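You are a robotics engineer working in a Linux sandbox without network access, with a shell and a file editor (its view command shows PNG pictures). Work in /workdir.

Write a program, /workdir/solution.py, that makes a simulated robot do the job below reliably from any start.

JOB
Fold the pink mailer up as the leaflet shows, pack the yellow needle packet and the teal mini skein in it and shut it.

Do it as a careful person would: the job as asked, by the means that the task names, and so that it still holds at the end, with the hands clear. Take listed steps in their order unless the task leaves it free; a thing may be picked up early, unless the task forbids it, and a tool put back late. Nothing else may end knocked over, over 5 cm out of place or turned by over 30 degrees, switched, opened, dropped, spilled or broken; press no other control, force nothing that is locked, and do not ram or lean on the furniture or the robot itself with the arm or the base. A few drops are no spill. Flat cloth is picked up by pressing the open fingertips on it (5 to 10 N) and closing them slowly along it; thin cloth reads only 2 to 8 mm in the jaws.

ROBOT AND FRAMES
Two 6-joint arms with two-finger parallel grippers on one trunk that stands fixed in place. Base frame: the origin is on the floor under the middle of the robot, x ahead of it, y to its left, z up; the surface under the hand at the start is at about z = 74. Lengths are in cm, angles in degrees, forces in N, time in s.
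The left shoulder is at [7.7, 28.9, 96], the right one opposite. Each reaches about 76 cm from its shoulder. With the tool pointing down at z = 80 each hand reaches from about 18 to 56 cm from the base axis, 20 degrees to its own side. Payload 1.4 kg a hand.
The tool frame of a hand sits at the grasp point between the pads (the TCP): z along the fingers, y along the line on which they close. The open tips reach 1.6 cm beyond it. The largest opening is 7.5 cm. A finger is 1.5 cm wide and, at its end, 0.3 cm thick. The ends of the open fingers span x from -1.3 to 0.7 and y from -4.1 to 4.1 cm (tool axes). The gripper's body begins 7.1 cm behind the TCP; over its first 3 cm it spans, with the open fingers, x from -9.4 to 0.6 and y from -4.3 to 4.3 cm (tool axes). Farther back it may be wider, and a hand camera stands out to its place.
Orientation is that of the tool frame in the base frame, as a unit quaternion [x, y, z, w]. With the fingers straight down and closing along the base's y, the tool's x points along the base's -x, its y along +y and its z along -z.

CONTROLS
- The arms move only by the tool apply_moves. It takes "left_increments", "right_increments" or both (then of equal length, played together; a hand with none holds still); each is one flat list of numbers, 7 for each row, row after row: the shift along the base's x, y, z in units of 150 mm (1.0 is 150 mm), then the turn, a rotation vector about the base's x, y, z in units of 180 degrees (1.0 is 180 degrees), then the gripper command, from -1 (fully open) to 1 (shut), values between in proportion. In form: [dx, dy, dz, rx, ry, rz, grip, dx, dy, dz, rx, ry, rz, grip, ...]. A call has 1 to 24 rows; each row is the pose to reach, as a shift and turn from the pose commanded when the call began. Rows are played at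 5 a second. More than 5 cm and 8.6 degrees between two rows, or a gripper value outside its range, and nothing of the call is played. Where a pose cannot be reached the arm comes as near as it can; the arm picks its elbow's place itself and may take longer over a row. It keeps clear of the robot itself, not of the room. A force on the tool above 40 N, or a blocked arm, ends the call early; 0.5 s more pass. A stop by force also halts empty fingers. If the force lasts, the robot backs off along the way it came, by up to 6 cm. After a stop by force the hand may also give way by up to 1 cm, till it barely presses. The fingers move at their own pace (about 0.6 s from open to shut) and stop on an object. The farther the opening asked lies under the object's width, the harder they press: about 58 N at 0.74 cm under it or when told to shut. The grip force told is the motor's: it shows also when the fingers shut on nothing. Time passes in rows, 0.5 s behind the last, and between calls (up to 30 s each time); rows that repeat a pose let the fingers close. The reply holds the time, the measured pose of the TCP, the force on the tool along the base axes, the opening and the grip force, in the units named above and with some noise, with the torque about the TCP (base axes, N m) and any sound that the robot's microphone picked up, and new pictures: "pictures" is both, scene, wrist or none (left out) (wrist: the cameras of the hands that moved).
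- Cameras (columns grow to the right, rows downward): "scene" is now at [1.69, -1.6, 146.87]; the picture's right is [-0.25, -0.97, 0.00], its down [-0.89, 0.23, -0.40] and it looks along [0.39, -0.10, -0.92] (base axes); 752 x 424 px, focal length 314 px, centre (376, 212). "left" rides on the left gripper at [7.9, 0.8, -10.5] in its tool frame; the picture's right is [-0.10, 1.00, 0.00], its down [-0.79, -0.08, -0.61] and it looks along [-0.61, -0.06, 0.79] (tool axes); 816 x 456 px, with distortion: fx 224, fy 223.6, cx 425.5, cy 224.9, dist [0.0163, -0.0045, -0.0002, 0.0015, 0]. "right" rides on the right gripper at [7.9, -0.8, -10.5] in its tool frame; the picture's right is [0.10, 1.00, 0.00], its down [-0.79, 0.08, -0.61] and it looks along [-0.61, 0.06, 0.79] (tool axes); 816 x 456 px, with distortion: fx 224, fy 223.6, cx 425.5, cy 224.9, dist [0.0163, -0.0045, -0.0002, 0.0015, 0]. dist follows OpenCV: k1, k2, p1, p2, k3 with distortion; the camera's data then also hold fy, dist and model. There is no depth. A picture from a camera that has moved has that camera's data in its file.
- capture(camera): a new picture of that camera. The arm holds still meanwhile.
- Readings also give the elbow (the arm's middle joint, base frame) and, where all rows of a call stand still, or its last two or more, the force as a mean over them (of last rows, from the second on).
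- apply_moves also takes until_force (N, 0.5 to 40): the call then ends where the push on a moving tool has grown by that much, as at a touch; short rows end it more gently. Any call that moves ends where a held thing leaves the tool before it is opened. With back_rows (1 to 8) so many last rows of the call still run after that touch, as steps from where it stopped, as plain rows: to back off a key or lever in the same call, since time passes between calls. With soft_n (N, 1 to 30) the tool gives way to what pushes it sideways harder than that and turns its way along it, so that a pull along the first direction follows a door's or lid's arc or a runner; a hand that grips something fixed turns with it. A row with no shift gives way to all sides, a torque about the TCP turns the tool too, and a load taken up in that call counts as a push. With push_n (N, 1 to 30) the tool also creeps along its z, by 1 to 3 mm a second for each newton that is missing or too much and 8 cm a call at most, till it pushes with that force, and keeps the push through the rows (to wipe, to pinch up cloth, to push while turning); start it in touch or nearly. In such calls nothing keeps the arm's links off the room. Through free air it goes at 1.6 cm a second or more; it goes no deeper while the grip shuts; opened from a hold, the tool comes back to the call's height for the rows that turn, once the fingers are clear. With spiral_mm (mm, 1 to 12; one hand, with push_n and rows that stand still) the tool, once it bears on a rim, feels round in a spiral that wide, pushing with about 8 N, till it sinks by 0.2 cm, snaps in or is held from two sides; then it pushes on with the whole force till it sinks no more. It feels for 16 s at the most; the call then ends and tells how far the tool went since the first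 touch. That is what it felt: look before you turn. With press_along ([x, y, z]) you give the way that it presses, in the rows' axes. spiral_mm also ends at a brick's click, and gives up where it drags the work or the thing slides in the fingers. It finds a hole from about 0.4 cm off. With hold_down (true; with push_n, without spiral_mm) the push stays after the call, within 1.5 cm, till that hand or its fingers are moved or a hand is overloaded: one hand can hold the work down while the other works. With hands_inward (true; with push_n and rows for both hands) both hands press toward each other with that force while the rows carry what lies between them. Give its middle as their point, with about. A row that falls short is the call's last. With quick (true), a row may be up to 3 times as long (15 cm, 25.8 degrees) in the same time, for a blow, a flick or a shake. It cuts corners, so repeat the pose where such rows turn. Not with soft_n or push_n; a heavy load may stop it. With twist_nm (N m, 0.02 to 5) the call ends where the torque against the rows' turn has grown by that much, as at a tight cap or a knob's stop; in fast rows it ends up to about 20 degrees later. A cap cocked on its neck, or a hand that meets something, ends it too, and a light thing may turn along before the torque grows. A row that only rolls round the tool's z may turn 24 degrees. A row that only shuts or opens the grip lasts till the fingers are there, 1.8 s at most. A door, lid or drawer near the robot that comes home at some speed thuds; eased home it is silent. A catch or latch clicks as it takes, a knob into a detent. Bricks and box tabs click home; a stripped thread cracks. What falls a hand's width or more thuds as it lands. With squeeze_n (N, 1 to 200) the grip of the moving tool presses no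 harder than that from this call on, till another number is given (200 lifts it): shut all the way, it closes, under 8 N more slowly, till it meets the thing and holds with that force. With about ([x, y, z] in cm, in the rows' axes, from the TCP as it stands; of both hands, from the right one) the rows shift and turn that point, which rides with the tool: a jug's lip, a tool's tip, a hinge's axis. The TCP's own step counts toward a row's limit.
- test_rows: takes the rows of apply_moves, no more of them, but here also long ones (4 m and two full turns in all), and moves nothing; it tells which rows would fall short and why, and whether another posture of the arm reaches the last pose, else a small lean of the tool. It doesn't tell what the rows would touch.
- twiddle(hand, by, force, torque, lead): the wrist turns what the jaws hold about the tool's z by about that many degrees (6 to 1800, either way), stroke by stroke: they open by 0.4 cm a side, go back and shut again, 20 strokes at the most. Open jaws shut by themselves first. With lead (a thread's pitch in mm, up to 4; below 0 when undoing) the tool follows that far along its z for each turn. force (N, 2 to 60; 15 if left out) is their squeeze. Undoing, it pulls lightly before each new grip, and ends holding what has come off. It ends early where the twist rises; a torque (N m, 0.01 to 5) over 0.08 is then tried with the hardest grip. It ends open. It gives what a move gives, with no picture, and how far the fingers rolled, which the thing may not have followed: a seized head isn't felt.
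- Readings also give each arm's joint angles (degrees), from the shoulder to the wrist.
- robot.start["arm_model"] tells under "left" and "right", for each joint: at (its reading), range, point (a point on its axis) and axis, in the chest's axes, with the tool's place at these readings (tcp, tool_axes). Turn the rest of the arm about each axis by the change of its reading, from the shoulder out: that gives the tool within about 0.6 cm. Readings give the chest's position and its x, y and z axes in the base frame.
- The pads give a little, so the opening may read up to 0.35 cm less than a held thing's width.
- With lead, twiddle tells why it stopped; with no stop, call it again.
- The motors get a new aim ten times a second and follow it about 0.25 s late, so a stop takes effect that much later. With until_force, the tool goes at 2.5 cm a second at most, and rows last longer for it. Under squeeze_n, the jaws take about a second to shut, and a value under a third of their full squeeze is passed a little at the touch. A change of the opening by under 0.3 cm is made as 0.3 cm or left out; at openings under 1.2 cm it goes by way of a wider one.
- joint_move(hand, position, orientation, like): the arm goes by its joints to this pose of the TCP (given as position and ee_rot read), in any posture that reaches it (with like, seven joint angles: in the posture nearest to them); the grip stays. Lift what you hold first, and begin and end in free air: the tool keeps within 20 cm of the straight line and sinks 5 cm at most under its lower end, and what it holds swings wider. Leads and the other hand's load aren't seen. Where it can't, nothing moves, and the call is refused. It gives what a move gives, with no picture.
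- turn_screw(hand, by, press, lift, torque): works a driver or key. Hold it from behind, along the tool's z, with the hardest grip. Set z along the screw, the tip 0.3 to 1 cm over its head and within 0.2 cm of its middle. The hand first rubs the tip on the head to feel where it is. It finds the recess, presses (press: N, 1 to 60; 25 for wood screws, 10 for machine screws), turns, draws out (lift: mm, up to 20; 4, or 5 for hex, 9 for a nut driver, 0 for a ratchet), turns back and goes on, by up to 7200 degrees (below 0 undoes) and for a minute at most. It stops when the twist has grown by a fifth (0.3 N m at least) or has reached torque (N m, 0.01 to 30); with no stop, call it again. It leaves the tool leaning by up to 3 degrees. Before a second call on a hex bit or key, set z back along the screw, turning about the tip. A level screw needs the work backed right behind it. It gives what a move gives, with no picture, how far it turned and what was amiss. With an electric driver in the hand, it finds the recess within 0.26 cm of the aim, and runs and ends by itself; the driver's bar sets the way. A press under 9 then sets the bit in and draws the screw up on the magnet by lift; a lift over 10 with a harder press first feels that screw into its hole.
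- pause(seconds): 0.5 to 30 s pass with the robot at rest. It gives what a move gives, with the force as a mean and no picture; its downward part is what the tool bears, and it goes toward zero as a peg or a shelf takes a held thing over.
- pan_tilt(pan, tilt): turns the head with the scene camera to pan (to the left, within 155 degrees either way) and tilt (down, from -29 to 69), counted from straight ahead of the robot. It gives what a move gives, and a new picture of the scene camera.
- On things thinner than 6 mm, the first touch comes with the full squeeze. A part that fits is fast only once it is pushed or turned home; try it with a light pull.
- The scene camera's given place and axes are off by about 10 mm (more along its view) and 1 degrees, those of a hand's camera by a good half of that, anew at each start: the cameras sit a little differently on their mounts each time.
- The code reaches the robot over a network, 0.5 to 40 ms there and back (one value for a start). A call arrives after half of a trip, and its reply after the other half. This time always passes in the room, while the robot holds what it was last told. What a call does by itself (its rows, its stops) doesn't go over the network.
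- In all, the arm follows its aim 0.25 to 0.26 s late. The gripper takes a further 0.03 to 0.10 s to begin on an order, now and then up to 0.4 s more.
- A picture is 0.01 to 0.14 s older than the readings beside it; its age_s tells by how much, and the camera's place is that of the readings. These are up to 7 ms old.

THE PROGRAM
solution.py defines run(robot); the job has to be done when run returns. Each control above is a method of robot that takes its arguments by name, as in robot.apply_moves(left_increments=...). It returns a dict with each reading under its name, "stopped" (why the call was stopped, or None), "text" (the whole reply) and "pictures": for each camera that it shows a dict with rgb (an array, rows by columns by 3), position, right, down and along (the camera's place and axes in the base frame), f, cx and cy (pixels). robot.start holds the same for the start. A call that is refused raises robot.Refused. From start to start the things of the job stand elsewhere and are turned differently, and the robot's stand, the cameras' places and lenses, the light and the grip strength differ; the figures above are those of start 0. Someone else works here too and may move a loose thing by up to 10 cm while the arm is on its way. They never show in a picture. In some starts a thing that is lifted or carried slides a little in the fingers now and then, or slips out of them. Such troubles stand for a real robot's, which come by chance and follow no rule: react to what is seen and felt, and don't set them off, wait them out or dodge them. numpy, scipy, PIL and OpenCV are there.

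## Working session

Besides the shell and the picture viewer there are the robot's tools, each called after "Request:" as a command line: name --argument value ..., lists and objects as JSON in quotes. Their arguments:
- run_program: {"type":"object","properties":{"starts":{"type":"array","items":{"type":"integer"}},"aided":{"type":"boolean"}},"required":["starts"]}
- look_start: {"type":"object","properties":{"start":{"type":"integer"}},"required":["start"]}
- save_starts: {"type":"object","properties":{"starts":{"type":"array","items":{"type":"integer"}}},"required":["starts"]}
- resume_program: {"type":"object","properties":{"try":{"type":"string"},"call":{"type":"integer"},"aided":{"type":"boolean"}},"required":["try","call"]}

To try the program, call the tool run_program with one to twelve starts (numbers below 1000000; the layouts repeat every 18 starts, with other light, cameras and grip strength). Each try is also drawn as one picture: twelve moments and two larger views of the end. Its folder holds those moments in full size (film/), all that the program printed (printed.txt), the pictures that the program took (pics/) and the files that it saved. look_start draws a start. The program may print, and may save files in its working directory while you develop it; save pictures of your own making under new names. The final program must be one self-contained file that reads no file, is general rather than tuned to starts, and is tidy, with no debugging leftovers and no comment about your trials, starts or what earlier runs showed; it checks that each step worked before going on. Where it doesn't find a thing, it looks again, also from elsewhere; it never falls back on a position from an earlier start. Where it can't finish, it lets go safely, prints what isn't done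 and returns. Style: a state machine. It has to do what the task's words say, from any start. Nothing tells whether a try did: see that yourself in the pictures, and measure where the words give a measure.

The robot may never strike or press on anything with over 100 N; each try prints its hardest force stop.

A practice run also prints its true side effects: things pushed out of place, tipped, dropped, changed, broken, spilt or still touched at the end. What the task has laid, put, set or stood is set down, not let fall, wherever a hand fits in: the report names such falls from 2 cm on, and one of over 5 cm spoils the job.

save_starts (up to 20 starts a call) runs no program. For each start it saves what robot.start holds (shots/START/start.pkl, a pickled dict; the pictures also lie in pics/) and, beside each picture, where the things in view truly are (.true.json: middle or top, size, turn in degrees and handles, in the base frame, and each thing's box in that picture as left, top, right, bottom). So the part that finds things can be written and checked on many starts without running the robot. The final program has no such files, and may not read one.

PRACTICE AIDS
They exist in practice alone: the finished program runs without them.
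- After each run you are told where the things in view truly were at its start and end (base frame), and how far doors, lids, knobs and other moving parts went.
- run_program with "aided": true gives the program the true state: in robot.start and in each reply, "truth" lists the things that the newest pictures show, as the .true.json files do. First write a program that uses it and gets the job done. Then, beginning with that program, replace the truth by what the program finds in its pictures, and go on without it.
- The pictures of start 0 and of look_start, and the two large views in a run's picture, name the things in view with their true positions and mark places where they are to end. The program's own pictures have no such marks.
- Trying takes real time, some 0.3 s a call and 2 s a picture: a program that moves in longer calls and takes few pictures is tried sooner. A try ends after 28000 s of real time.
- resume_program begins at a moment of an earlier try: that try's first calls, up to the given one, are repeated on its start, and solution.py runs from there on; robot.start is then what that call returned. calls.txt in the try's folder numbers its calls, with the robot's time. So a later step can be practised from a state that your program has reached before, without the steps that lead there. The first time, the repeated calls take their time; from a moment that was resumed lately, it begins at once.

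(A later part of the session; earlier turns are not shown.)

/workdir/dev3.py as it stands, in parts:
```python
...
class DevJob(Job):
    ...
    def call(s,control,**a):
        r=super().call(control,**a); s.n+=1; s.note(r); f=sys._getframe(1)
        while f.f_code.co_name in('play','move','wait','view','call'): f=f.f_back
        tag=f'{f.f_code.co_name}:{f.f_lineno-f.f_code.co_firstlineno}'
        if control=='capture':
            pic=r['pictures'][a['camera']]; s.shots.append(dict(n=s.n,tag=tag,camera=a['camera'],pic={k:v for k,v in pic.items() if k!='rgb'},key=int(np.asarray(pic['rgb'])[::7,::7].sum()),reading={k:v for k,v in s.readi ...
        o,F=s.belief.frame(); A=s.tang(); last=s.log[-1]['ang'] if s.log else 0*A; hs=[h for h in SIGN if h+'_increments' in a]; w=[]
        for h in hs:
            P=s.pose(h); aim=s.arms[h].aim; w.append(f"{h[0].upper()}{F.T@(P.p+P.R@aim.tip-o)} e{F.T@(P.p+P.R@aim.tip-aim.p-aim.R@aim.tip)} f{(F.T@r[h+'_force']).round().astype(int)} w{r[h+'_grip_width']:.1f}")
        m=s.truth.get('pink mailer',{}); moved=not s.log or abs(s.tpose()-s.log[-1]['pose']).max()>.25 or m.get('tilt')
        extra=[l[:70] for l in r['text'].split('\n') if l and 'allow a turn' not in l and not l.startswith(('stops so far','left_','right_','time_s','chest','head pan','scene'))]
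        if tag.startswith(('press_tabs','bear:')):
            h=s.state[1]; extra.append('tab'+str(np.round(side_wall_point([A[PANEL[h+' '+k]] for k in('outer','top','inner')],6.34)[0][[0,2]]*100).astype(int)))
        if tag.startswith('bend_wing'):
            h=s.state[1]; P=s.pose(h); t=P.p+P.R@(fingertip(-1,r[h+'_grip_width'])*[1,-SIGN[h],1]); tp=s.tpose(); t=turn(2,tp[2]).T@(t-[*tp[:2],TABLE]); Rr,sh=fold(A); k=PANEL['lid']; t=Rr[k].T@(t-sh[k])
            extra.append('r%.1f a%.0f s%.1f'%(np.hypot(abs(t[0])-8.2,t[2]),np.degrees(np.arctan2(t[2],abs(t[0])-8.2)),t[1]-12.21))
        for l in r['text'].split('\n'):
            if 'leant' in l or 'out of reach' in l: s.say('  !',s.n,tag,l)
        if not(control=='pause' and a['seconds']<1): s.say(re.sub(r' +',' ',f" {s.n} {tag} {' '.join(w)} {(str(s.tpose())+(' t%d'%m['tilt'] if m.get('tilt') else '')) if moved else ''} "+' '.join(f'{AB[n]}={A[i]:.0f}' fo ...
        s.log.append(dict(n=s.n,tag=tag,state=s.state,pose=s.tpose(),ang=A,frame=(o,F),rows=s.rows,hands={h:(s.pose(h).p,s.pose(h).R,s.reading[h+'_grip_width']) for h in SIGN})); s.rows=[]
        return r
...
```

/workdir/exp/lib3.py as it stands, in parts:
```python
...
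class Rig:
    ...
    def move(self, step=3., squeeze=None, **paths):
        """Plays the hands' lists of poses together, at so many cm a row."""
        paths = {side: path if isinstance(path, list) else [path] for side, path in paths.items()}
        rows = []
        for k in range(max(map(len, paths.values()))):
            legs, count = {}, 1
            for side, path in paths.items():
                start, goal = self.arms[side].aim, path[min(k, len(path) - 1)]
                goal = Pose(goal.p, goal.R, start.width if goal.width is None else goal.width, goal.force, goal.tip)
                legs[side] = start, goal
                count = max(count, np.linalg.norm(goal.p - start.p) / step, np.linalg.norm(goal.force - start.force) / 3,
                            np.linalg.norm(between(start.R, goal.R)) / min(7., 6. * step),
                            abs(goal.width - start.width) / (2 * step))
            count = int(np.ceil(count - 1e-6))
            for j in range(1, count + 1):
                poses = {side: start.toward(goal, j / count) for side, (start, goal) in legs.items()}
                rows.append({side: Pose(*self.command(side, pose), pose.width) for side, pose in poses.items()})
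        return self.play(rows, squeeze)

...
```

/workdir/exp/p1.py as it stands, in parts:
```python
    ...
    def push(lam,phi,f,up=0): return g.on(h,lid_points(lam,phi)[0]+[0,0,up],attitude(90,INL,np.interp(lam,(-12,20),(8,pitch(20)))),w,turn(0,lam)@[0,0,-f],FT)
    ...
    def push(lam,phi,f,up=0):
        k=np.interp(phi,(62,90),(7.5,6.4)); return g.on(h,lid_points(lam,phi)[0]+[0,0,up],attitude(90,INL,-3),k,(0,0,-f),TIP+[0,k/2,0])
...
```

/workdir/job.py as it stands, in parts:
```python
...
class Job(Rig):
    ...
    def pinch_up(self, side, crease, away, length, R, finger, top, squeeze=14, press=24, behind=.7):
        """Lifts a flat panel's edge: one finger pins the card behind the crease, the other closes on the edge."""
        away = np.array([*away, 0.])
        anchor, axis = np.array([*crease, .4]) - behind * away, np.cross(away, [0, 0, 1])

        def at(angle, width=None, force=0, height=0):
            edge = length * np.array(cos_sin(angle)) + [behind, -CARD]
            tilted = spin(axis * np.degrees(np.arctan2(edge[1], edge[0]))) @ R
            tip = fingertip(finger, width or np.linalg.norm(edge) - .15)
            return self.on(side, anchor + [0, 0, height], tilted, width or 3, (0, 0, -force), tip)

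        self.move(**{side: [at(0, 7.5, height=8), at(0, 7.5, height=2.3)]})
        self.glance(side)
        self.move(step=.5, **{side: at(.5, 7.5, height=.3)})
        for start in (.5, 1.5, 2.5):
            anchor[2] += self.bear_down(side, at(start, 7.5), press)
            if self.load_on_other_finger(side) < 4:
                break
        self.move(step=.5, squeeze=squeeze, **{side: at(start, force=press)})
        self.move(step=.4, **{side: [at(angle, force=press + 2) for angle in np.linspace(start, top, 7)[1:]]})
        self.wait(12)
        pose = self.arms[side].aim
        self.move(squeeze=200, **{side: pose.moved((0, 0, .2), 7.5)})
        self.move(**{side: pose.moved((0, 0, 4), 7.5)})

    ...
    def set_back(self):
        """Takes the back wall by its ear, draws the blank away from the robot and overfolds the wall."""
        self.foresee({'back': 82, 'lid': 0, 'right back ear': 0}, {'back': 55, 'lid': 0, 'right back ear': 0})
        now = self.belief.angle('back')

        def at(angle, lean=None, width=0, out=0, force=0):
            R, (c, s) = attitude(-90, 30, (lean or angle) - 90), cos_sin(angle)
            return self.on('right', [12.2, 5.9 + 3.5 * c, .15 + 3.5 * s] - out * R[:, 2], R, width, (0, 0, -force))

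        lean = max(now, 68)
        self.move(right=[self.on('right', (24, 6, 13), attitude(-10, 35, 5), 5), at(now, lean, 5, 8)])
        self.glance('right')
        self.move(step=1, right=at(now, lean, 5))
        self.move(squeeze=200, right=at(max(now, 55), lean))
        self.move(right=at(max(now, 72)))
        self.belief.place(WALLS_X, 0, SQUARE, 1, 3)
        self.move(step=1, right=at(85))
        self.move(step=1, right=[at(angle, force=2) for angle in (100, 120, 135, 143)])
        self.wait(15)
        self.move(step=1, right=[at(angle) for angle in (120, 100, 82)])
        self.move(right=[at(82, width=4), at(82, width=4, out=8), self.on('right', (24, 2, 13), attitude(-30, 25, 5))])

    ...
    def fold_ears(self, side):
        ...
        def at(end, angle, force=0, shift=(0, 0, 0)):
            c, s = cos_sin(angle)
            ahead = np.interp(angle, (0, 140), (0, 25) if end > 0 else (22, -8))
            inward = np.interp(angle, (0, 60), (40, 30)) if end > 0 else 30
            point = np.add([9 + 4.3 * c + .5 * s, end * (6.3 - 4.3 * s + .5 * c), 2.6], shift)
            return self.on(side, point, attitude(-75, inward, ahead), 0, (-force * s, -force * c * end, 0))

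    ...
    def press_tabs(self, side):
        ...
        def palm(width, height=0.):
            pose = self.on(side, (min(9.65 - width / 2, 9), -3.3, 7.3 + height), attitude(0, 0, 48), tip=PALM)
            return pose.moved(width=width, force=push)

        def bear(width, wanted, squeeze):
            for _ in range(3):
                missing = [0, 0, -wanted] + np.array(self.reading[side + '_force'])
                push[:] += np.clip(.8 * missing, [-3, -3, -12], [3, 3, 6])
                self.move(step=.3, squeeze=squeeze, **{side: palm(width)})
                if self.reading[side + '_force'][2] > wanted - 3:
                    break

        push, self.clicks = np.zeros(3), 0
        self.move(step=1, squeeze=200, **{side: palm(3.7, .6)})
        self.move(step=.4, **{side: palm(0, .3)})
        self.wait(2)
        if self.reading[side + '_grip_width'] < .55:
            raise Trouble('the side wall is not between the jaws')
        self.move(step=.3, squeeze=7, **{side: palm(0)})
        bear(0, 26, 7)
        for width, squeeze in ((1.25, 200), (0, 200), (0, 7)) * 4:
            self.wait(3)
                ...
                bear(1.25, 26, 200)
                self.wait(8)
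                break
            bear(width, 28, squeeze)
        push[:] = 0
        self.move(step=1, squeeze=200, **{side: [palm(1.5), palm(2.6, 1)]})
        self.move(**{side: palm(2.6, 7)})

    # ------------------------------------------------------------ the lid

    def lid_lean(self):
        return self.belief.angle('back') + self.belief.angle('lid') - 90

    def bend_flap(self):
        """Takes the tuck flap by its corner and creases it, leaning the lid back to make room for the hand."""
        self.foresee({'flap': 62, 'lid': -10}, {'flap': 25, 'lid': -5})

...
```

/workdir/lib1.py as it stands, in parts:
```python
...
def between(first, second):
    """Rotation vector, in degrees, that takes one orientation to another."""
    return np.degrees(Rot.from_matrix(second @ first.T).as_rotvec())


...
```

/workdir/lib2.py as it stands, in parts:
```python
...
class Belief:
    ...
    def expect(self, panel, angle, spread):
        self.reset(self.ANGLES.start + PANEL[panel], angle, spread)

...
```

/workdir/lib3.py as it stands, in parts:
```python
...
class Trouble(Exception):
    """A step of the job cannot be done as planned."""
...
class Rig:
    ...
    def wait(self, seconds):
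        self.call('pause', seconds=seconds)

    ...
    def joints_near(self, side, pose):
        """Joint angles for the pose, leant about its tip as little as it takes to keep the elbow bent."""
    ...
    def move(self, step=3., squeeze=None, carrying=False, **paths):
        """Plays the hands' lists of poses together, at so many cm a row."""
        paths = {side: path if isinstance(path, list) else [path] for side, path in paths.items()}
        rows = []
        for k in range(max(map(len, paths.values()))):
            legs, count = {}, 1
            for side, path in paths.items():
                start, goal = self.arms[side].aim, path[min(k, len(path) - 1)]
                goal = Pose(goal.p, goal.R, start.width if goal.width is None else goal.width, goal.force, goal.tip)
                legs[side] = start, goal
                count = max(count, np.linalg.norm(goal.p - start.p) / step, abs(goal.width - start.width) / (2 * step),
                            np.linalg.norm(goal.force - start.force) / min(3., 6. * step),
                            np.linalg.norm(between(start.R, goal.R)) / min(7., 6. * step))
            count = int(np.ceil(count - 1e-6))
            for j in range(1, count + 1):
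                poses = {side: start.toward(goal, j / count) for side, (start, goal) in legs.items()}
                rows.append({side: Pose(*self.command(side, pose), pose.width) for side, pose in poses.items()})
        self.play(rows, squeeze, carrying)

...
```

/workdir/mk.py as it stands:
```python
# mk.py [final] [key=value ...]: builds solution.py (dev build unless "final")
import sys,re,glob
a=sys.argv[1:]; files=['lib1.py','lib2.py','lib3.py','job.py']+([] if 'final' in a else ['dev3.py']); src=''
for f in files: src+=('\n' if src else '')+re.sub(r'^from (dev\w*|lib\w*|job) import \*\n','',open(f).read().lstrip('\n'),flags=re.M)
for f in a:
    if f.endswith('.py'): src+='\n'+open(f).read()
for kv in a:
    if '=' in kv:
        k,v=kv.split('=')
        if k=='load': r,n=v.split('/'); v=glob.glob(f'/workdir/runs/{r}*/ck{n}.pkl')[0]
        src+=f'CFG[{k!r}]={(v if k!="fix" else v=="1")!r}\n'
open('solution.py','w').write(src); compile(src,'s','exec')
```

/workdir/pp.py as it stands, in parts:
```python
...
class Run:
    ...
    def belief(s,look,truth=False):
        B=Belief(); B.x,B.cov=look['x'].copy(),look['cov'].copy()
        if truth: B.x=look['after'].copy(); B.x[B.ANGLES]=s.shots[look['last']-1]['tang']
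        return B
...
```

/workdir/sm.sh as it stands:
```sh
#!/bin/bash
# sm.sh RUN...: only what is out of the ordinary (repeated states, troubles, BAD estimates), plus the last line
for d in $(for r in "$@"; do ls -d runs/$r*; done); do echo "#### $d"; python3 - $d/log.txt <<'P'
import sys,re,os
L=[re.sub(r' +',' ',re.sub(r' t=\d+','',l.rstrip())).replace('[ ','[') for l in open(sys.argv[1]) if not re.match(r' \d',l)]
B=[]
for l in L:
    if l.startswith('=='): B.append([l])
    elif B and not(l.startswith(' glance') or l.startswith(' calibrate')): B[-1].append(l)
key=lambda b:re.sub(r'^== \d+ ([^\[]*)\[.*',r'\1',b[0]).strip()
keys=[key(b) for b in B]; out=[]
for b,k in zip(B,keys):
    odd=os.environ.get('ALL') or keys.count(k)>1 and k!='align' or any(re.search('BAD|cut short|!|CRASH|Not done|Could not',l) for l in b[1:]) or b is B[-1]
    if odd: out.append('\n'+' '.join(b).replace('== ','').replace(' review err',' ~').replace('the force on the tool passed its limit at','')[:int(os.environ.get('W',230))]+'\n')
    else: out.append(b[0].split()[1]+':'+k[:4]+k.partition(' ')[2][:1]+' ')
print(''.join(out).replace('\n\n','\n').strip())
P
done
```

```bash
cd /workdir
python3 - <<'E'
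import re
s=open('lib3.py').read()
s=s.replace("""                            np.linalg.norm(between(start.R, goal.R)) / min(7., 6. * step))
""","""                            np.linalg.norm(between(start.R, goal.R)) / min(7., 6. * step),
                            abs(self.joints_near(side, goal) - self.arms[side].joints)[2] / (3.3 * step))
""")
open('lib3.py','w').write(s)
s=open('job.py').read()
s=s.replace("""            point = np.add([9 + 4.3 * c + .5 * s, end * (6.3 - 4.3 * s + .5 * c), 2.6], shift)
""","""            radius = np.interp(angle, (-16, 30), (4.2, 3.5))
            point = np.add([9 + radius * c + .5 * s, end * (6.3 - radius * s + .5 * c), 2.3], shift)
""")
s=s.replace("for start in (.5, 1.5, 2.5):","for start in np.arange(.5, 5):")
s=s.replace("""for angle in (100, 120, 135, 143)])
        self.wait(15)""","""for angle in (100, 120, 135, 144)])
        self.wait(30)""")
old=s[s.index("        push, self.clicks = np.zeros(3), 0\n"):s.index("    # ------------------------------------------------------------ the lid")]
new='''        push = np.zeros(3)
        self.move(step=1, squeeze=200, **{side: palm(3.7, .6)})
        self.move(step=.4, **{side: palm(0, .3)})
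        self.wait(2)
        if self.reading[side + '_grip_width'] < .55:
            raise Trouble('the side wall is not between the jaws')
        self.move(step=.3, squeeze=7, **{side: palm(0)})
        bear(0, 27, 7)
        for width, squeeze in ((1.25, 200), (0, 200), (0, 7)) * 5 + ((1.5, 200),):
            self.wait(3)
            if self.tabs_are_home(side):
                break
            bear(width, 33, squeeze)
        if self.tabs_are_home(side):
            bear(1.25, 28, 200)
            self.wait(8)
        push[:] = 0
        self.move(step=1, squeeze=200, **{side: [palm(1.5), palm(2.6, 1)]})
        self.move(**{side: palm(2.6, 7)})
        self.tabs_are_home(side)

    def tabs_are_home(self, side):
        """Whether two more clicks were heard; if so, notes that this side is locked and square."""
        if side not in self.locked and self.clicks >= 2:
            self.locked.add(side)
            self.outcomes, self.clicks = [{}], 0
            self.belief.expect('front', 89.5, .02)
            self.belief.expect('back', 88, 1)
            for panel in ('outer', 'top', 'inner', 'back ear', 'front ear'):
                self.belief.expect(f'{side} {panel}', 90, .02)
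        return side in self.locked

'''
s=s.replace(old,new)
open('job.py','w').write(s)
E
grep -n "count = " lib3.py; python3 mk.py fix=0 tries=3 until=bend_flap load=079_start24/121
```

```text
126:            legs, count = {}, 1
131:                count = max(count, np.linalg.norm(goal.p - start.p) / step, abs(goal.width - start.width) / (2 * step),
135:            count = int(np.ceil(count - 1e-6))
146:            count = int(max(max(np.linalg.norm(row[s].p - last[s].p) / shift,
```

Request:
resume_program --try "079_start24" --call 121 --aided true

```text
start 24: the program ran to its end; ended at 725 s after 208 calls; force stops 0; side effects: none; picture: runs/082_start24/film.png
truly, at the start (base frame, cm): pink mailer middle [42.3, -0.2, 74.1], turned -72.0 degrees; yellow needle packet middle [32.3, -41.0, 74.8], turned -42.0 degrees; pink mailer inside top [42.7, -0.1, 74.3], turned -72.0 degrees; teal mini skein middle [47.6, 26.1, 75.7], turned -33.0 degrees; pink mailer left front ear middle [30.3, 8.1, 74.1], turned to -0.0 degrees (shut 90.0, open 0.0); pink mailer left outer wall middle [38.5, 11.7, 74.1], turned to -0.0 degrees (shut 90.0, open 0.0); pink mailer left wall top middle [37.4, 15.0, 74.1], turned to 0.0 degrees (shut 90.0, open 0.0); pink mailer left inner wall middle [36.4, 18.3, 74.1], turned to 0.0 degrees (shut 90.0, open 0.0); pink mailer front wall middle [33.8, -3.0, 74.1], turned to 0.0 degrees (shut 90.0, open 0.0); pink mailer left back ear middle [47.3, 13.6, 74.1], turned to 0.0 degrees (shut 90.0, open 0.0); pink mailer back wall middle [51.0, 2.6, 74.1], turned to -0.0 degrees (shut 90.0, open 0.0); pink mailer right front ear middle [37.4, -14.0, 74.1], turned to -0.0 degrees (shut 90.0, open 0.0); pink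 mailer left lid wing middle [56.3, 15.3, 74.1], turned to 0.0 degrees (shut 90.0, open 0.0); pink mailer right outer wall middle [46.2, -12.1, 74.1], turned to -0.0 degrees (shut 90.0, open 0.0); pink mailer right wall top middle [47.3, -15.4, 74.1], turned to 0.0 degrees (shut 90.0, open 0.0); pink mailer lid middle [59.4, 5.3, 74.1], turned to -0.0 degrees (shut 90.0, open 0.0)
truly, at the end (base frame, cm): pink mailer middle [44.9, 0.0, 74.1], turned -89.0 degrees; yellow needle packet middle [32.3, -41.0, 74.8], turned -42.0 degrees; pink mailer inside top [45.3, 0.1, 74.3], turned -89.0 degrees; teal mini skein middle [37.5, 37.5, 75.7], turned 1.0 degrees; pink mailer left lid wing middle [50.7, 10.7, 86.3], turned to 0.0 degrees (shut 90.0, open 0.0); pink mailer left wall top middle [44.7, 9.1, 80.4], turned to 91.2 degrees (shut 90.0, open 0.0); pink mailer right lid wing middle [50.5, -10.3, 86.3], turned to 15.1 degrees (shut 90.0, open 0.0); pink mailer right wall top middle [45.0, -9.0, 80.5], turned to 90.1 degrees (shut 90.0, open 0.0); pink mailer left outer wall middle [44.7, 9.4, 77.3], turned to 89.6 degrees (shut 90.0, open 0.0); pink mailer right outer wall middle [45.0, -9.3, 77.3], turned to 89.6 degrees (shut 90.0, open 0.0); pink mailer left inner wall middle [44.7, 8.7, 77.3], turned to 88.2 degrees (shut 90.0, open 0.0); pink mailer right inner wall middle [45.0, -8.6, 77.4], turned to 89.3 degrees (shut 90.0, open 0.0); pink mailer lid middle [50.9, 0.2, 86.2], turned to -0.3 degrees (shut 90.0, open 0.0); pink mailer front wall middle [39.0, -0.1, 77.3], turned to 90.2 degrees (shut 90.0, open 0.0); pink mailer tuck flap middle [51.1, 0.2, 94.7], turned to -0.6 degrees (shut 90.0, open 0.0); pink mailer back wall middle [50.8, 0.2, 77.3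], turned to 89.4 degrees (shut 90.0, open 0.0)
truly, parts that move: pink mailer left front ear turns from 90 (shut) to 0 (open) degrees: -0 at the start, -17.3 to 144.1 on the way, 89.5 at the end; pink mailer left outer wall turns from 90 (shut) to 0 (open) degrees: -0 at the start, -0.2 to 90.3 on the way, 89.6 at the end; pink mailer left wall top turns from 90 (shut) to 0 (open) degrees: 0 at the start, -1.3 to 98.3 on the way, 91.2 at the end; pink mailer left inner wall turns from 90 (shut) to 0 (open) degrees: 0 at the start, -0.1 to 108.9 on the way, 88.2 at the end; pink mailer front wall turns from 90 (shut) to 0 (open) degrees: 0 at the start, 0 to 142.5 on the way, 90.2 at the end; pink mailer left back ear turns from 90 (shut) to 0 (open) degrees: 0 at the start, -1 to 139.3 on the way, 89.5 at the end; pink mailer back wall turns from 90 (shut) to 0 (open) degrees: -0 at the start, -0.1 to 141.5 on the way, 89.4 at the end; pink mailer right front ear turns from 90 (shut) to 0 (open) degrees: -0 at the start, -17.3 to 141.9 on the way, 89.5 at the end
```

```bash
cd /workdir; ALL=1 ./sm.sh 082; grep -E 'back=|press_tabs|bear:|roll_side:3[1-9]|fold_ears:2[2-5]' runs/082*/log.txt | grep -v -E 'press_tabs:23 tab' | sed -E 's/ e\[[^]]*\]//; s/heard: //; s/press_tabs/p/' | grep -v '^==' | cut -c1-120
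```

```text
#### runs/082_start24
121 set_back [33.2 -0.2 -88. ] back=49 flap=-2 RW=16  ~[-0.3 0.3 -0.1]
138 raise_front [44.2 -0.1 -89. ] front=1 back=83 lid=1 RFE=1 RT=1 RW=16 LBE=-1  ~[-0.3 0.3 0.3]
172 fold_ears right [44.5 -0.1 -89. ] front=85 back=77 RFE=-6 RT=1 RW=16 LFE=-6 LBE=-1  ~[-0.4 0.3 0.3]
198 fold_ears left [44.5 -0.1 -89. ] front=74 back=74 RFE=84 RBE=84 RW=15 LFE=-6  ~[-0.3 0.3 0.2]
222 square_up [44.5 -0.1 -89. ] front=74 back=73 RFE=84 RBE=84 RW=15 LFE=86 LBE=83  ~[-0.3 0.3 0.4]
234 roll_side right [44.6 0. -89. ] front=85 back=92 RFE=84 RBE=84 RW=15 LFE=86 LBE=83  ~[-0.3 0.3 -0.2]
280 roll_side left [44.8 0.2 -88. ] front=88 back=87 lid=-1 RW=15 LFE=85 LBE=82  ~[-0.2 0.4 0.4]
end 329 [44.9 0. -89. ] base=0 front=90 back=89 lid=-0 flap=-1 RFE=90 RBE=90 RO=90 RT=90 RI=89 RW=15 LFE=90 LBE=90 LO=90 LT=91 LI=88 LW=0 cpu=12
 122 set_back:10 R[16.2 11. 9.2] f[0 -2 0] w5.0 [33.2 -0.2 -88. ] back=49 flap=-2 RW=16 
 126 set_back:13 R[11.9 7.7 3.2] f[1 0 -1] w0.2 [35.1 1.2 -96. ] back=67 RFE=1 RBE=-7 
 127 set_back:14 R[12.1 6.6 3.6] f[-1 1 -2] w0.2 [34. 0.9 -95. ] t1 back=69 
 128 set_back:16 R[12.2 6.1 3.8] f[0 -2 1] w0.2 [44.6 0.4 -94. ] t2 front=1 back=82 RBE=-3 
 129 set_back:17 R[11.9 2.7 2.5] f[2 -2 10] w0.2 [44.1 0.5 -92. ] t8 back=141 RFE=6 RBE=-8 RO=6 RT=2 
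 131 set_back:19 R[12.3 6.5 3.4] f[0 -3 1] w0.2 [44.3 -0.1 -89. ] t1 back=83 RFE=1 RBE=0 RO=1 
 140 pinch_up:11 R[6.4 -5.7 2.4] f[0 1 1] w7.5 back=82 
 153 hold_base:5 L[3. 2.1 2.2] f[0 -1 0] w0.0 back=78 
 179 fold_ears:22 R[12.5 8.5 2.2] f[0 -1 1] w0.0 
 180 fold_ears:23 R[7.3 3. 2.2] f[0 0 -1] w0.0 RBE=124 
 181 fold_ears:23 R[6.4 3.9 2.3] f[1 -2 2] w0.0 back=74 RBE=140 
 182 fold_ears:24 RBE=141 
 183 fold_ears:25 R[11.5 4. 2.4] f[-1 -2 1] w0.0 RBE=84 
 186 fold_ears:22 R[12.9 -8.4 2.1] f[0 -1 1] w0.0 
 187 fold_ears:23 R[6.4 -3.8 2.4] f[1 0 1] w0.0 front=76 RFE=141 
 188 fold_ears:24 front=74 RFE=142 
 189 fold_ears:25 R[11.4 -4.2 2.3] f[0 1 0] w0.0 RFE=84 
 204 fold_ears:22 L[-12.6 8.2 2.1] f[-1 0 1] w0.0 
 205 fold_ears:23 L[-6.5 3.8 2.4] f[-1 -1 1] w0.0 LBE=137 
 206 fold_ears:24 LBE=139 
 207 fold_ears:25 L[-11.4 3.8 2.4] f[0 -2 1] w0.0 LBE=83 
 210 fold_ears:22 L[-12.9 -8.4 2.3] f[0 0 2] w0.0 
 211 fold_ears:23 L[-6.5 -4. 2.4] f[-1 0 1] w0.0 front=75 LFE=141 
 212 fold_ears:24 front=74 LFE=144 
 213 fold_ears:25 L[-11.5 -4.1 2.2] f[0 1 -1] w0.0 LFE=86 
 226 square_up:16 L[-9. 2.4 3.5] f[0 -1 7] w0.2 R[9. -2.5 3.3] e[-0. 0. -0.1] f[0 0 5] w0.2 front=88 back=92 RFE=90 LBE=
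 246 hold_base:5 L[-3.1 0.5 2. ] f[-2 -1 1] w0.0 back=81 
 255 roll_side:31 R[8.8 -1.1 8.8] f[1 -1 2] w7.5 RFE=89 RBE=89 RO=87 RI=24 
 256 roll_side:34 R[6.3 -0.7 4.9] f[0 0 4] w5.6 RBE=93 RO=90 RT=72 RI=62 
 257 roll_side:37 RBE=89 RO=88 RT=74 RI=66 
 258 roll_side:38 R[6.3 0.7 3.2] f[0 -3 2] w3.7 RT=72 RI=80 
 259 p:15 R[7.8 -3.8 7.6] f[0 -1 1] w3.7 RT=70 RI=84 tab[591 108]
 260 p:16 R[8.9 -3.5 7.5] f[-3 2 4] w0.8 RO=90 RT=68 RI=112 tab[868 37]
 261 p:17 tab[868 37]
 262 p:20 R[8.9 -3.6 7.3] f[-2 -2 12] w0.9 RT=69 RI=111 tab[869 35]
 263 bear:4 R[8.9 -3.7 7.2] f[1 -7 20] w0.9 RT=72 RI=108 tab[868 33]
 264 bear:4 R[8.9 -3.9 7. ] f[-2 1 22] w0.9 RT=75 RI=106 tab[868 29]
 265 bear:4 R[8.9 -3.9 6.9] f[1 -3 27] w0.9 RT=78 RI=102 tab[868 25]
 266 p:23 [44.8 0.2 -88. ] front=88 back=87 RT=81 RI=99 click, click | tab[867 22]
 267 bear:4 R[9. -4.1 6.7] f[-1 -1 25] w1.2 RT=90 RI=90 tab[864 10]
 268 bear:4 R[8.9 -4.2 6.6] f[1 0 24] w1.2 tab[864 10]
 269 bear:4 R[9. -4.2 6.5] f[-2 3 26] w1.2 tab[863 11]
 270 p:29 tab[862 11]
 271 p:31 R[8.3 -3.2 8.3] f[1 1 -2] w2.6 tab[856 11]
 272 p:32 R[8.1 -2.8 14.6] f[1 0 1] w2.6 tab[856 11]
 304 roll_side:31 L[-8.7 -1.2 8.7] f[-1 -1 1] w7.5 LFE=90 LBE=90 LO=90 LT=6 LI=23 
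 305 roll_side:34 L[-6.5 -1. 4.6] f[1 0 4] w5.6 [44.6 0. -89. ] LT=98 LI=35 
 306 roll_side:37 [44.6 0. -88. ] LI=37 
 307 roll_side:38 L[-6.1 0.7 3.1] f[0 -2 2] w3.7 LI=49 
 308 p:15 L[-7.9 -3.9 7.6] f[1 -1 0] w3.7 [44.6 0. -89. ] LI=54 tab[569 81]
 309 p:16 L[-8.9 -3.6 7.5] f[1 -2 4] w0.8 [44.8 -0.1 -90. ] LO=90 LT=71 LI=109 tab[868 33]
 310 p:17 tab[869 33]
 311 p:20 L[-8.9 -3.5 7.3] f[-2 -9 11] w0.9 LT=80 LI=101 click, click | tab[867 23]
 312 bear:4 L[-9. -3.7 7. ] f[0 -3 18] w0.9 back=89 tab[867 23]
 313 bear:4 L[-9.1 -4. 6.8] f[1 0 19] w0.9 tab[867 22]
 314 bear:4 L[-9.1 -4.1 6.6] f[0 -1 24] w0.9 LT=87 LI=94 tab[868 14]
 315 p:23 LT=90 LI=91 tab[869 11]
 316 bear:4 L[-9.2 -4.2 6.5] f[2 3 25] w1.2 LT=91 LI=88 tab[855 10]
 317 bear:4 L[-9.1 -4.2 6.4] f[1 2 24] w1.2 tab[857 9]
 318 bear:4 L[-9.2 -4.2 6.3] f[2 3 25] w1.2 tab[856 9]
 319 p:29 [44.9 -0.1 -89. ] tab[855 10]
 320 p:31 L[-8.2 -3.3 8.4] f[-1 -1 -2] w2.6 tab[855 9]
 321 p:32 L[-7.8 -2.9 14.6] f[0 1 -2] w2.6 tab[856 10]
```

```bash
cd /workdir; python3 - <<'E'
s=open('job.py').read()
s=s.replace("""for angle in (100, 120, 135, 144)])
        self.wait(30)""","""for angle in (100, 120, 135, 144)])
        self.wait(20)""")
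open('job.py','w').write(s)
E
python3 mk.py fix=0 tries=3
```

```text
(no output)
```

Request:
run_program --starts '[30,32,33,34,35]' --aided true

```text
start 30: the program ran to its end; ended at 1057 s after 543 calls; force stops 0; side effects: none; picture: runs/083_start30/film.png
truly, at the start (base frame, cm): pink mailer middle [43.4, 0.4, 74.1], turned -160.0 degrees; yellow needle packet middle [46.4, -37.1, 74.8], turned 10.0 degrees; pink mailer inside top [43.6, 0.1, 74.3], turned -160.0 degrees; teal mini skein middle [50.6, 23.7, 75.7], turned 23.0 degrees; pink mailer right lid wing middle [39.7, -20.1, 74.1], turned to 0.0 degrees (shut 90.0, open 0.0); pink mailer right back ear middle [35.5, -11.9, 74.1], turned to 0.0 degrees (shut 90.0, open 0.0); pink mailer lid middle [49.5, -16.4, 74.1], turned to -0.0 degrees (shut 90.0, open 0.0); pink mailer back wall middle [46.5, -8.1, 74.1], turned to -0.0 degrees (shut 90.0, open 0.0); pink mailer tuck flap middle [52.4, -24.4, 74.1], turned to -0.0 degrees (shut 90.0, open 0.0); pink mailer right outer wall middle [31.7, -3.8, 74.1], turned to -0.0 degrees (shut 90.0, open 0.0); pink mailer right wall top middle [28.4, -5.0, 74.1], turned to -0.0 degrees (shut 90.0, open 0.0); pink mailer right inner wall middle [25.2, -6.2, 74.1], turned to 0.0 degrees (shut 90.0, open 0.0); pink mailer left lid wing middle [59.5, -12.9, 74.1], turned to 0.0 degrees (shut 90.0, open 0.0); pink mailer left back ear middle [57.4, -4.0, 74.1], turned to 0.0 degrees (shut 90.0, open 0.0); pink mailer right front ear middle [29.5, 4.9, 74.1], turned to -0.0 degrees (shut 90.0, open 0.0); pink mailer front wall middle [40.4, 8.9, 74.1], turned to 0.0 degrees (shut 90.0, open 0.0)
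truly, at the end (base frame, cm): pink mailer right wall top middle [35.4, -8.3, 80.5], turned to 89.7 degrees (shut 90.0, open 0.0); pink mailer left wall top middle [35.3, 9.7, 80.4], turned to 90.5 degrees (shut 90.0, open 0.0); pink mailer right outer wall middle [35.4, -8.6, 77.3], turned to 89.6 degrees (shut 90.0, open 0.0); pink mailer right lid wing middle [35.4, -7.5, 77.9], turned to 89.1 degrees (shut 90.0, open 0.0); pink mailer right inner wall middle [35.4, -7.9, 77.4], turned to 89.6 degrees (shut 90.0, open 0.0); pink mailer left outer wall middle [35.3, 10.1, 77.3], turned to 89.6 degrees (shut 90.0, open 0.0); pink mailer left lid wing middle [35.4, 8.9, 77.9], turned to 90.7 degrees (shut 90.0, open 0.0); pink mailer left inner wall middle [35.3, 9.4, 77.3], turned to 88.9 degrees (shut 90.0, open 0.0); pink mailer lid middle [35.4, 0.7, 80.2], turned to 91.1 degrees (shut 90.0, open 0.0); pink mailer front wall middle [29.4, 0.7, 77.3], turned to 89.2 degrees (shut 90.0, open 0.0); pink mailer tuck flap middle [29.7, 0.7, 77.2], turned to 88.5 degrees (shut 90.0, open 0.0); pink mailer back wall middle [41.2, 0.7, 77.3], turned to 91.2 degrees (shut 90.0, open 0.0)
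truly, parts that move: pink mailer right lid wing turns from 90 (shut) to 0 (open) degrees: 0 at the start, 0 to 145 on the way, 89.1 at the end; pink mailer right back ear turns from 90 (shut) to 0 (open) degrees: 0 at the start, -10 to 138.8 on the way, 89.5 at the end; pink mailer lid turns from 90 (shut) to 0 (open) degrees: -0 at the start, -27.3 to 91.1 on the way, 91.1 at the end; pink mailer back wall turns from 90 (shut) to 0 (open) degrees: -0 at the start, -0.1 to 141.4 on the way, 91.2 at the end; pink mailer tuck flap turns from 90 (shut) to 0 (open) degrees: -0 at the start, -3 to 131 on the way, 88.5 at the end; pink mailer right outer wall turns from 90 (shut) to 0 (open) degrees: -0 at the start, -0.2 to 90.4 on the way, 89.6 at the end; pink mailer right wall top turns from 90 (shut) to 0 (open) degrees: -0 at the start, -0.9 to 90.7 on the way, 89.7 at the end; pink mailer right inner wall turns from 90 (shut) to 0 (open) degrees: 0 at the start, 0 to 117.8 on the way, 89.6 at the end
pack skein was cut short: left hand out of reach, approached as far as the arm can: row 13 (row 13: the arm would me
pack skein was cut short: left hand out of reach, approached as far as the arm can: row 13 (row 13: the arm would me
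pack packet was cut short: stopped in row 11 (right hand): the held thing left the tool; the commanded pose is now th
Done: the mailer is folded, packed and shut.

start 32: the program ran to its end; ended at 982 s after 487 calls; force stops 0; side effects: none; picture: runs/083_start32/film.png
truly, at the start (base frame, cm): pink mailer middle [32.1, 10.7, 74.1], turned 178.0 degrees; yellow needle packet middle [44.0, -29.4, 74.8], turned -24.0 degrees; pink mailer inside top [32.1, 10.3, 74.3], turned 178.0 degrees; teal mini skein middle [36.5, 28.6, 75.7], turned -5.0 degrees; pink mailer lid middle [31.6, -7.2, 74.1], turned to -0.0 degrees (shut 90.0, open 0.0); pink mailer tuck flap middle [31.3, -15.7, 74.1], turned to -0.0 degrees (shut 90.0, open 0.0); pink mailer front wall middle [32.4, 19.8, 74.1], turned to 0.0 degrees (shut 90.0, open 0.0); pink mailer left lid wing middle [42.1, -7.6, 74.1], turned to 0.0 degrees (shut 90.0, open 0.0); pink mailer right lid wing middle [21.0, -6.9, 74.1], turned to 0.0 degrees (shut 90.0, open 0.0); pink mailer back wall middle [31.9, 1.7, 74.1], turned to -0.0 degrees (shut 90.0, open 0.0); pink mailer right front ear middle [20.8, 20.0, 74.1], turned to -0.0 degrees (shut 90.0, open 0.0); pink mailer right outer wall middle [19.6, 11.1, 74.1], turned to -0.0 degrees (shut 90.0, open 0.0); pink mailer left back ear middle [43.5, 1.5, 74.1], turned to 0.0 degrees (shut 90.0, open 0.0); pink mailer right back ear middle [20.3, 2.2, 74.1], turned to 0.0 degrees (shut 90.0, open 0.0); pink mailer right wall top middle [16.2, 11.2, 74.1], turned to -0.0 degrees (shut 90.0, open 0.0); pink mailer left front ear middle [44.0, 19.3, 74.1], turned to -0.0 degrees (shut 90.0, open 0.0)
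truly, at the end (base frame, cm): pink mailer right wall top middle [35.3, -8.8, 80.5], turned to 90.0 degrees (shut 90.0, open 0.0); pink mailer left wall top middle [36.0, 9.3, 80.5], turned to 90.2 degrees (shut 90.0, open 0.0); pink mailer right outer wall middle [35.3, -9.1, 77.3], turned to 89.6 degrees (shut 90.0, open 0.0); pink mailer right lid wing middle [35.4, -8.0, 77.9], turned to 89.1 degrees (shut 90.0, open 0.0); pink mailer left outer wall middle [36.0, 9.6, 77.3], turned to 89.6 degrees (shut 90.0, open 0.0); pink mailer right inner wall middle [35.3, -8.4, 77.4], turned to 89.3 degrees (shut 90.0, open 0.0); pink mailer left lid wing middle [36.0, 8.4, 77.9], turned to 91.4 degrees (shut 90.0, open 0.0); pink mailer left inner wall middle [36.0, 8.9, 77.3], turned to 89.1 degrees (shut 90.0, open 0.0); pink mailer lid middle [35.7, 0.3, 80.2], turned to 91.4 degrees (shut 90.0, open 0.0); pink mailer front wall middle [29.7, 0.5, 77.3], turned to 89.3 degrees (shut 90.0, open 0.0); pink mailer tuck flap middle [30.0, 0.5, 77.2], turned to 88.2 degrees (shut 90.0, open 0.0); mailer leaflet middle [72.9, 4.6, 87.3], turned -80.0 degrees
truly, parts that move: pink mailer lid turns from 90 (shut) to 0 (open) degrees: -0 at the start, -27 to 91.4 on the way, 91.4 at the end; pink mailer tuck flap turns from 90 (shut) to 0 (open) degrees: -0 at the start, -2.7 to 124.4 on the way, 88.2 at the end; pink mailer front wall turns from 90 (shut) to 0 (open) degrees: 0 at the start, 0 to 141.8 on the way, 89.3 at the end; pink mailer left lid wing turns from 90 (shut) to 0 (open) degrees: 0 at the start, 0 to 153 on the way, 91.4 at the end; pink mailer right lid wing turns from 90 (shut) to 0 (open) degrees: 0 at the start, 0 to 146.3 on the way, 89.1 at the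 end; pink mailer back wall turns from 90 (shut) to 0 (open) degrees: -0 at the start, -0.1 to 141.8 on the way, 90.9 at the end; pink mailer right front ear turns from 90 (shut) to 0 (open) degrees: -0 at the start, -14.5 to 142 on the way, 89.5 at the end; pink mailer right outer wall turns from 90 (shut) to 0 (open) degrees: -0 at the start, -0.2 to 90.2 on the way, 89.6 at the end
pack packet was cut short: the packet is not in the jaws
Done: the mailer is folded, packed and shut.

start 33: the program ran to its end; ended at 948 s after 465 calls; force stops 0; side effects: none; picture: runs/083_start33/film.png
truly, at the start (base frame, cm): pink mailer middle [46.5, -0.2, 74.1], turned -119.0 degrees; yellow needle packet middle [37.9, -28.8, 74.8], turned -152.0 degrees; pink mailer inside top [46.8, -0.4, 74.3], turned -119.0 degrees; teal mini skein middle [57.7, 27.2, 75.7], turned -41.0 degrees; pink mailer right inner wall middle [37.0, -17.2, 74.1], turned to 0.0 degrees (shut 90.0, open 0.0); pink mailer right wall top middle [38.7, -14.2, 74.1], turned to 0.0 degrees (shut 90.0, open 0.0); pink mailer right front ear middle [33.0, -6.0, 74.1], turned to -0.0 degrees (shut 90.0, open 0.0); pink mailer right outer wall middle [40.4, -11.1, 74.1], turned to -0.0 degrees (shut 90.0, open 0.0); pink mailer right back ear middle [48.6, -14.7, 74.1], turned to 0.0 degrees (shut 90.0, open 0.0); pink mailer front wall middle [38.6, 4.2, 74.1], turned to 0.0 degrees (shut 90.0, open 0.0); pink mailer back wall middle [54.4, -4.7, 74.1], turned to -0.0 degrees (shut 90.0, open 0.0); pink mailer right lid wing middle [57.1, -18.2, 74.1], turned to 0.0 degrees (shut 90.0, open 0.0); pink mailer left front ear middle [44.4, 14.3, 74.1], turned to -0.0 degrees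 (shut 90.0, open 0.0); pink mailer lid middle [62.2, -9.0, 74.1], turned to -0.0 degrees (shut 90.0, open 0.0); pink mailer left outer wall middle [52.6, 10.7, 74.1], turned to -0.0 degrees (shut 90.0, open 0.0); pink mailer left back ear middle [59.9, 5.6, 74.1], turned to 0.0 degrees (shut 90.0, open 0.0)
truly, at the end (base frame, cm): pink mailer left wall top middle [36.2, 9.5, 80.4], turned to 90.5 degrees (shut 90.0, open 0.0); pink mailer right wall top middle [36.8, -8.5, 80.5], turned to 90.1 degrees (shut 90.0, open 0.0); pink mailer left outer wall middle [36.2, 9.8, 77.3], turned to 89.6 degrees (shut 90.0, open 0.0); pink mailer right outer wall middle [36.9, -8.9, 77.3], turned to 89.6 degrees (shut 90.0, open 0.0); pink mailer left lid wing middle [36.3, 8.7, 77.9], turned to 90.1 degrees (shut 90.0, open 0.0); pink mailer left inner wall middle [36.2, 9.1, 77.3], turned to 88.8 degrees (shut 90.0, open 0.0); pink mailer right lid wing middle [36.9, -7.7, 77.9], turned to 89.2 degrees (shut 90.0, open 0.0); pink mailer right inner wall middle [36.8, -8.1, 77.4], turned to 89.2 degrees (shut 90.0, open 0.0); pink mailer lid middle [36.6, 0.5, 80.2], turned to 91.5 degrees (shut 90.0, open 0.0); pink mailer front wall middle [30.6, 0.3, 77.3], turned to 89.3 degrees (shut 90.0, open 0.0); pink mailer tuck flap middle [30.9, 0.3, 77.2], turned to 88.1 degrees (shut 90.0, open 0.0); pink mailer back wall middle [42.4, 0.7, 77.3], turned to 90.8 degrees (shut 90.0, open 0.0)
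truly, parts that move: pink mailer right inner wall turns from 90 (shut) to 0 (open) degrees: 0 at the start, 0 to 111.4 on the way, 89.2 at the end; pink mailer right wall top turns from 90 (shut) to 0 (open) degrees: 0 at the start, -1.2 to 90.9 on the way, 90.1 at the end; pink mailer right front ear turns from 90 (shut) to 0 (open) degrees: -0 at the start, -9.4 to 144 on the way, 89.5 at the end; pink mailer right outer wall turns from 90 (shut) to 0 (open) degrees: -0 at the start, -0.2 to 90 on the way, 89.6 at the end; pink mailer right back ear turns from 90 (shut) to 0 (open) degrees: 0 at the start, -10 to 140.9 on the way, 89.5 at the end; pink mailer front wall turns from 90 (shut) to 0 (open) degrees: 0 at the start, 0 to 139.4 on the way, 89.3 at the end; pink mailer back wall turns from 90 (shut) to 0 (open) degrees: -0 at the start, -0.1 to 141.4 on the way, 90.8 at the end; pink mailer right lid wing turns from 90 (shut) to 0 (open) degrees: 0 at the start, 0 to 149.4 on the way, 89.2 at the end
Done: the mailer is folded, packed and shut.

start 34: the program ran to its end; ended at 956 s after 473 calls; force stops 0; side effects: none; picture: runs/083_start34/film.png
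truly, at the start (base frame, cm): pink mailer middle [44.3, -10.8, 74.1], turned -82.0 degrees; yellow needle packet middle [45.7, -45.0, 74.8], turned -60.0 degrees; pink mailer inside top [44.7, -10.8, 74.3], turned -82.0 degrees; teal mini skein middle [58.7, 28.5, 75.7], turned -9.0 degrees; pink mailer front wall middle [35.3, -12.0, 74.1], turned to 0.0 degrees (shut 90.0, open 0.0); pink mailer right front ear middle [37.0, -23.5, 74.1], turned to -0.0 degrees (shut 90.0, open 0.0); pink mailer left front ear middle [33.9, -0.5, 74.1], turned to -0.0 degrees (shut 90.0, open 0.0); pink mailer right outer wall middle [46.0, -23.2, 74.1], turned to -0.0 degrees (shut 90.0, open 0.0); pink mailer right wall top middle [46.4, -26.6, 74.1], turned to 0.0 degrees (shut 90.0, open 0.0); pink mailer left outer wall middle [42.6, 1.6, 74.1], turned to -0.0 degrees (shut 90.0, open 0.0); pink mailer right inner wall middle [46.9, -30.0, 74.1], turned to 0.0 degrees (shut 90.0, open 0.0); pink mailer left wall top middle [42.1, 5.0, 74.1], turned to 0.0 degrees (shut 90.0, open 0.0); pink mailer back wall middle [53.3, -9.6, 74.1], turned to -0.0 degrees (shut 90.0, open 0.0); pink mailer right back ear middle [54.7, -21.1, 74.1], turned to 0.0 degrees (shut 90.0, open 0.0); pink mailer left inner wall middle [41.7, 8.4, 74.1], turned to 0.0 degrees (shut 90.0, open 0.0); pink mailer left back ear middle [51.5, 1.9, 74.1], turned to 0.0 degrees (shut 90.0, open 0.0)
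truly, at the end (base frame, cm): pink mailer left wall top middle [35.6, 9.2, 80.4], turned to 90.8 degrees (shut 90.0, open 0.0); pink mailer right wall top middle [35.4, -8.9, 80.5], turned to 89.2 degrees (shut 90.0, open 0.0); pink mailer left outer wall middle [35.6, 9.5, 77.3], turned to 89.6 degrees (shut 90.0, open 0.0); pink mailer right outer wall middle [35.4, -9.2, 77.3], turned to 89.6 degrees (shut 90.0, open 0.0); pink mailer left lid wing middle [35.6, 8.4, 77.9], turned to 89.4 degrees (shut 90.0, open 0.0); pink mailer right lid wing middle [35.5, -8.1, 77.9], turned to 89.1 degrees (shut 90.0, open 0.0); pink mailer left inner wall middle [35.6, 8.8, 77.3], turned to 88.6 degrees (shut 90.0, open 0.0); pink mailer right inner wall middle [35.4, -8.5, 77.4], turned to 90.2 degrees (shut 90.0, open 0.0); pink mailer lid middle [35.5, 0.1, 80.2], turned to 91.1 degrees (shut 90.0, open 0.0); pink mailer front wall middle [29.5, 0.2, 77.3], turned to 89.2 degrees (shut 90.0, open 0.0); pink mailer tuck flap middle [29.8, 0.2, 77.2], turned to 88.5 degrees (shut 90.0, open 0.0); pink mailer back wall middle [41.3, 0.1, 77.3], turned to 91.2 degrees (shut 90.0, open 0.0)
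truly, parts that move: pink mailer front wall turns from 90 (shut) to 0 (open) degrees: 0 at the start, 0 to 138 on the way, 89.2 at the end; pink mailer right front ear turns from 90 (shut) to 0 (open) degrees: -0 at the start, -6.5 to 143.7 on the way, 89.5 at the end; pink mailer left front ear turns from 90 (shut) to 0 (open) degrees: -0 at the start, -6.5 to 141 on the way, 89.5 at the end; pink mailer right outer wall turns from 90 (shut) to 0 (open) degrees: -0 at the start, -0.2 to 90.2 on the way, 89.6 at the end; pink mailer right wall top turns from 90 (shut) to 0 (open) degrees: 0 at the start, -1 to 90.2 on the way, 89.2 at the end; pink mailer left outer wall turns from 90 (shut) to 0 (open) degrees: -0 at the start, -0.2 to 90 on the way, 89.6 at the end; pink mailer right inner wall turns from 90 (shut) to 0 (open) degrees: 0 at the start, 0 to 112.6 on the way, 90.2 at the end; pink mailer left wall top turns from 90 (shut) to 0 (open) degrees: 0 at the start, -1.2 to 98.3 on the way, 90.8 at the end
pack packet was cut short: stopped in row 14 (right hand): the held thing left the tool; the commanded pose is now th
Done: the mailer is folded, packed and shut.

start 35: the program ran to its end; ended at 948 s after 458 calls; force stops 0; side effects: none; picture: runs/083_start35/film.png
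truly, at the start (base frame, cm): pink mailer middle [39.5, 3.2, 74.1], turned -134.0 degrees; yellow needle packet middle [32.9, -31.3, 74.8], turned -143.0 degrees; pink mailer inside top [39.8, 2.9, 74.3], turned -134.0 degrees; teal mini skein middle [43.0, 35.7, 75.7], turned -33.0 degrees; pink mailer right wall top middle [28.4, -8.4, 74.1], turned to 0.0 degrees (shut 90.0, open 0.0); pink mailer right inner wall middle [26.1, -10.8, 74.1], turned to 0.0 degrees (shut 90.0, open 0.0); pink mailer right outer wall middle [30.8, -5.9, 74.1], turned to -0.0 degrees (shut 90.0, open 0.0); pink mailer right front ear middle [25.0, 1.0, 74.1], turned to -0.0 degrees (shut 90.0, open 0.0); pink mailer front wall middle [33.0, 9.4, 74.1], turned to 0.0 degrees (shut 90.0, open 0.0); pink mailer right back ear middle [37.9, -11.4, 74.1], turned to 0.0 degrees (shut 90.0, open 0.0); pink mailer left front ear middle [41.1, 17.7, 74.1], turned to -0.0 degrees (shut 90.0, open 0.0); pink mailer left outer wall middle [48.1, 12.2, 74.1], turned to -0.0 degrees (shut 90.0, open 0.0); pink mailer back wall middle [46.0, -3.1, 74.1], turned to -0.0 degrees (shut 90.0, open 0.0); pink mailer left wall top middle [50.6, 14.7, 74.1], turned to 0.0 degrees (shut 90.0, open 0.0); pink mailer right lid wing middle [45.2, -16.9, 74.1], turned to 0.0 degrees (shut 90.0, open 0.0); pink mailer left inner wall middle [52.9, 17.2, 74.1], turned to 0.0 degrees (shut 90.0, open 0.0)
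truly, at the end (base frame, cm): pink mailer right wall top middle [35.5, -8.4, 80.5], turned to 89.8 degrees (shut 90.0, open 0.0); pink mailer left wall top middle [35.7, 9.7, 80.4], turned to 90.6 degrees (shut 90.0, open 0.0); pink mailer right outer wall middle [35.5, -8.7, 77.3], turned to 89.6 degrees (shut 90.0, open 0.0); pink mailer right lid wing middle [35.5, -7.6, 77.9], turned to 89.1 degrees (shut 90.0, open 0.0); pink mailer right inner wall middle [35.5, -8.0, 77.4], turned to 89.5 degrees (shut 90.0, open 0.0); pink mailer left outer wall middle [35.7, 10.0, 77.3], turned to 89.6 degrees (shut 90.0, open 0.0); pink mailer left lid wing middle [35.7, 8.8, 77.9], turned to 91.7 degrees (shut 90.0, open 0.0); pink mailer left inner wall middle [35.6, 9.3, 77.3], turned to 88.7 degrees (shut 90.0, open 0.0); pink mailer lid middle [35.6, 0.6, 80.2], turned to 91.1 degrees (shut 90.0, open 0.0); pink mailer front wall middle [29.6, 0.7, 77.3], turned to 89.2 degrees (shut 90.0, open 0.0); pink mailer tuck flap middle [29.9, 0.7, 77.2], turned to 88.5 degrees (shut 90.0, open 0.0); pink mailer back wall middle [41.4, 0.6, 77.3], turned to 91.2 degrees (shut 90.0, open 0.0)
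truly, parts that move: pink mailer right wall top turns from 90 (shut) to 0 (open) degrees: 0 at the start, -2.2 to 90.9 on the way, 89.8 at the end; pink mailer right inner wall turns from 90 (shut) to 0 (open) degrees: 0 at the start, 0 to 115.9 on the way, 89.5 at the end; pink mailer right outer wall turns from 90 (shut) to 0 (open) degrees: -0 at the start, -0.6 to 90.5 on the way, 89.6 at the end; pink mailer right front ear turns from 90 (shut) to 0 (open) degrees: -0 at the start, -3.3 to 144.2 on the way, 89.5 at the end; pink mailer front wall turns from 90 (shut) to 0 (open) degrees: 0 at the start, 0 to 136.2 on the way, 89.2 at the end; pink mailer right back ear turns from 90 (shut) to 0 (open) degrees: 0 at the start, -9.9 to 138.9 on the way, 89.5 at the end; pink mailer left front ear turns from 90 (shut) to 0 (open) degrees: -0 at the start, -3.3 to 142.7 on the way, 89.5 at the end; pink mailer left outer wall turns from 90 (shut) to 0 (open) degrees: -0 at the start, -0.2 to 90 on the way, 89.6 at the end
Done: the mailer is folded, packed and shut.
```

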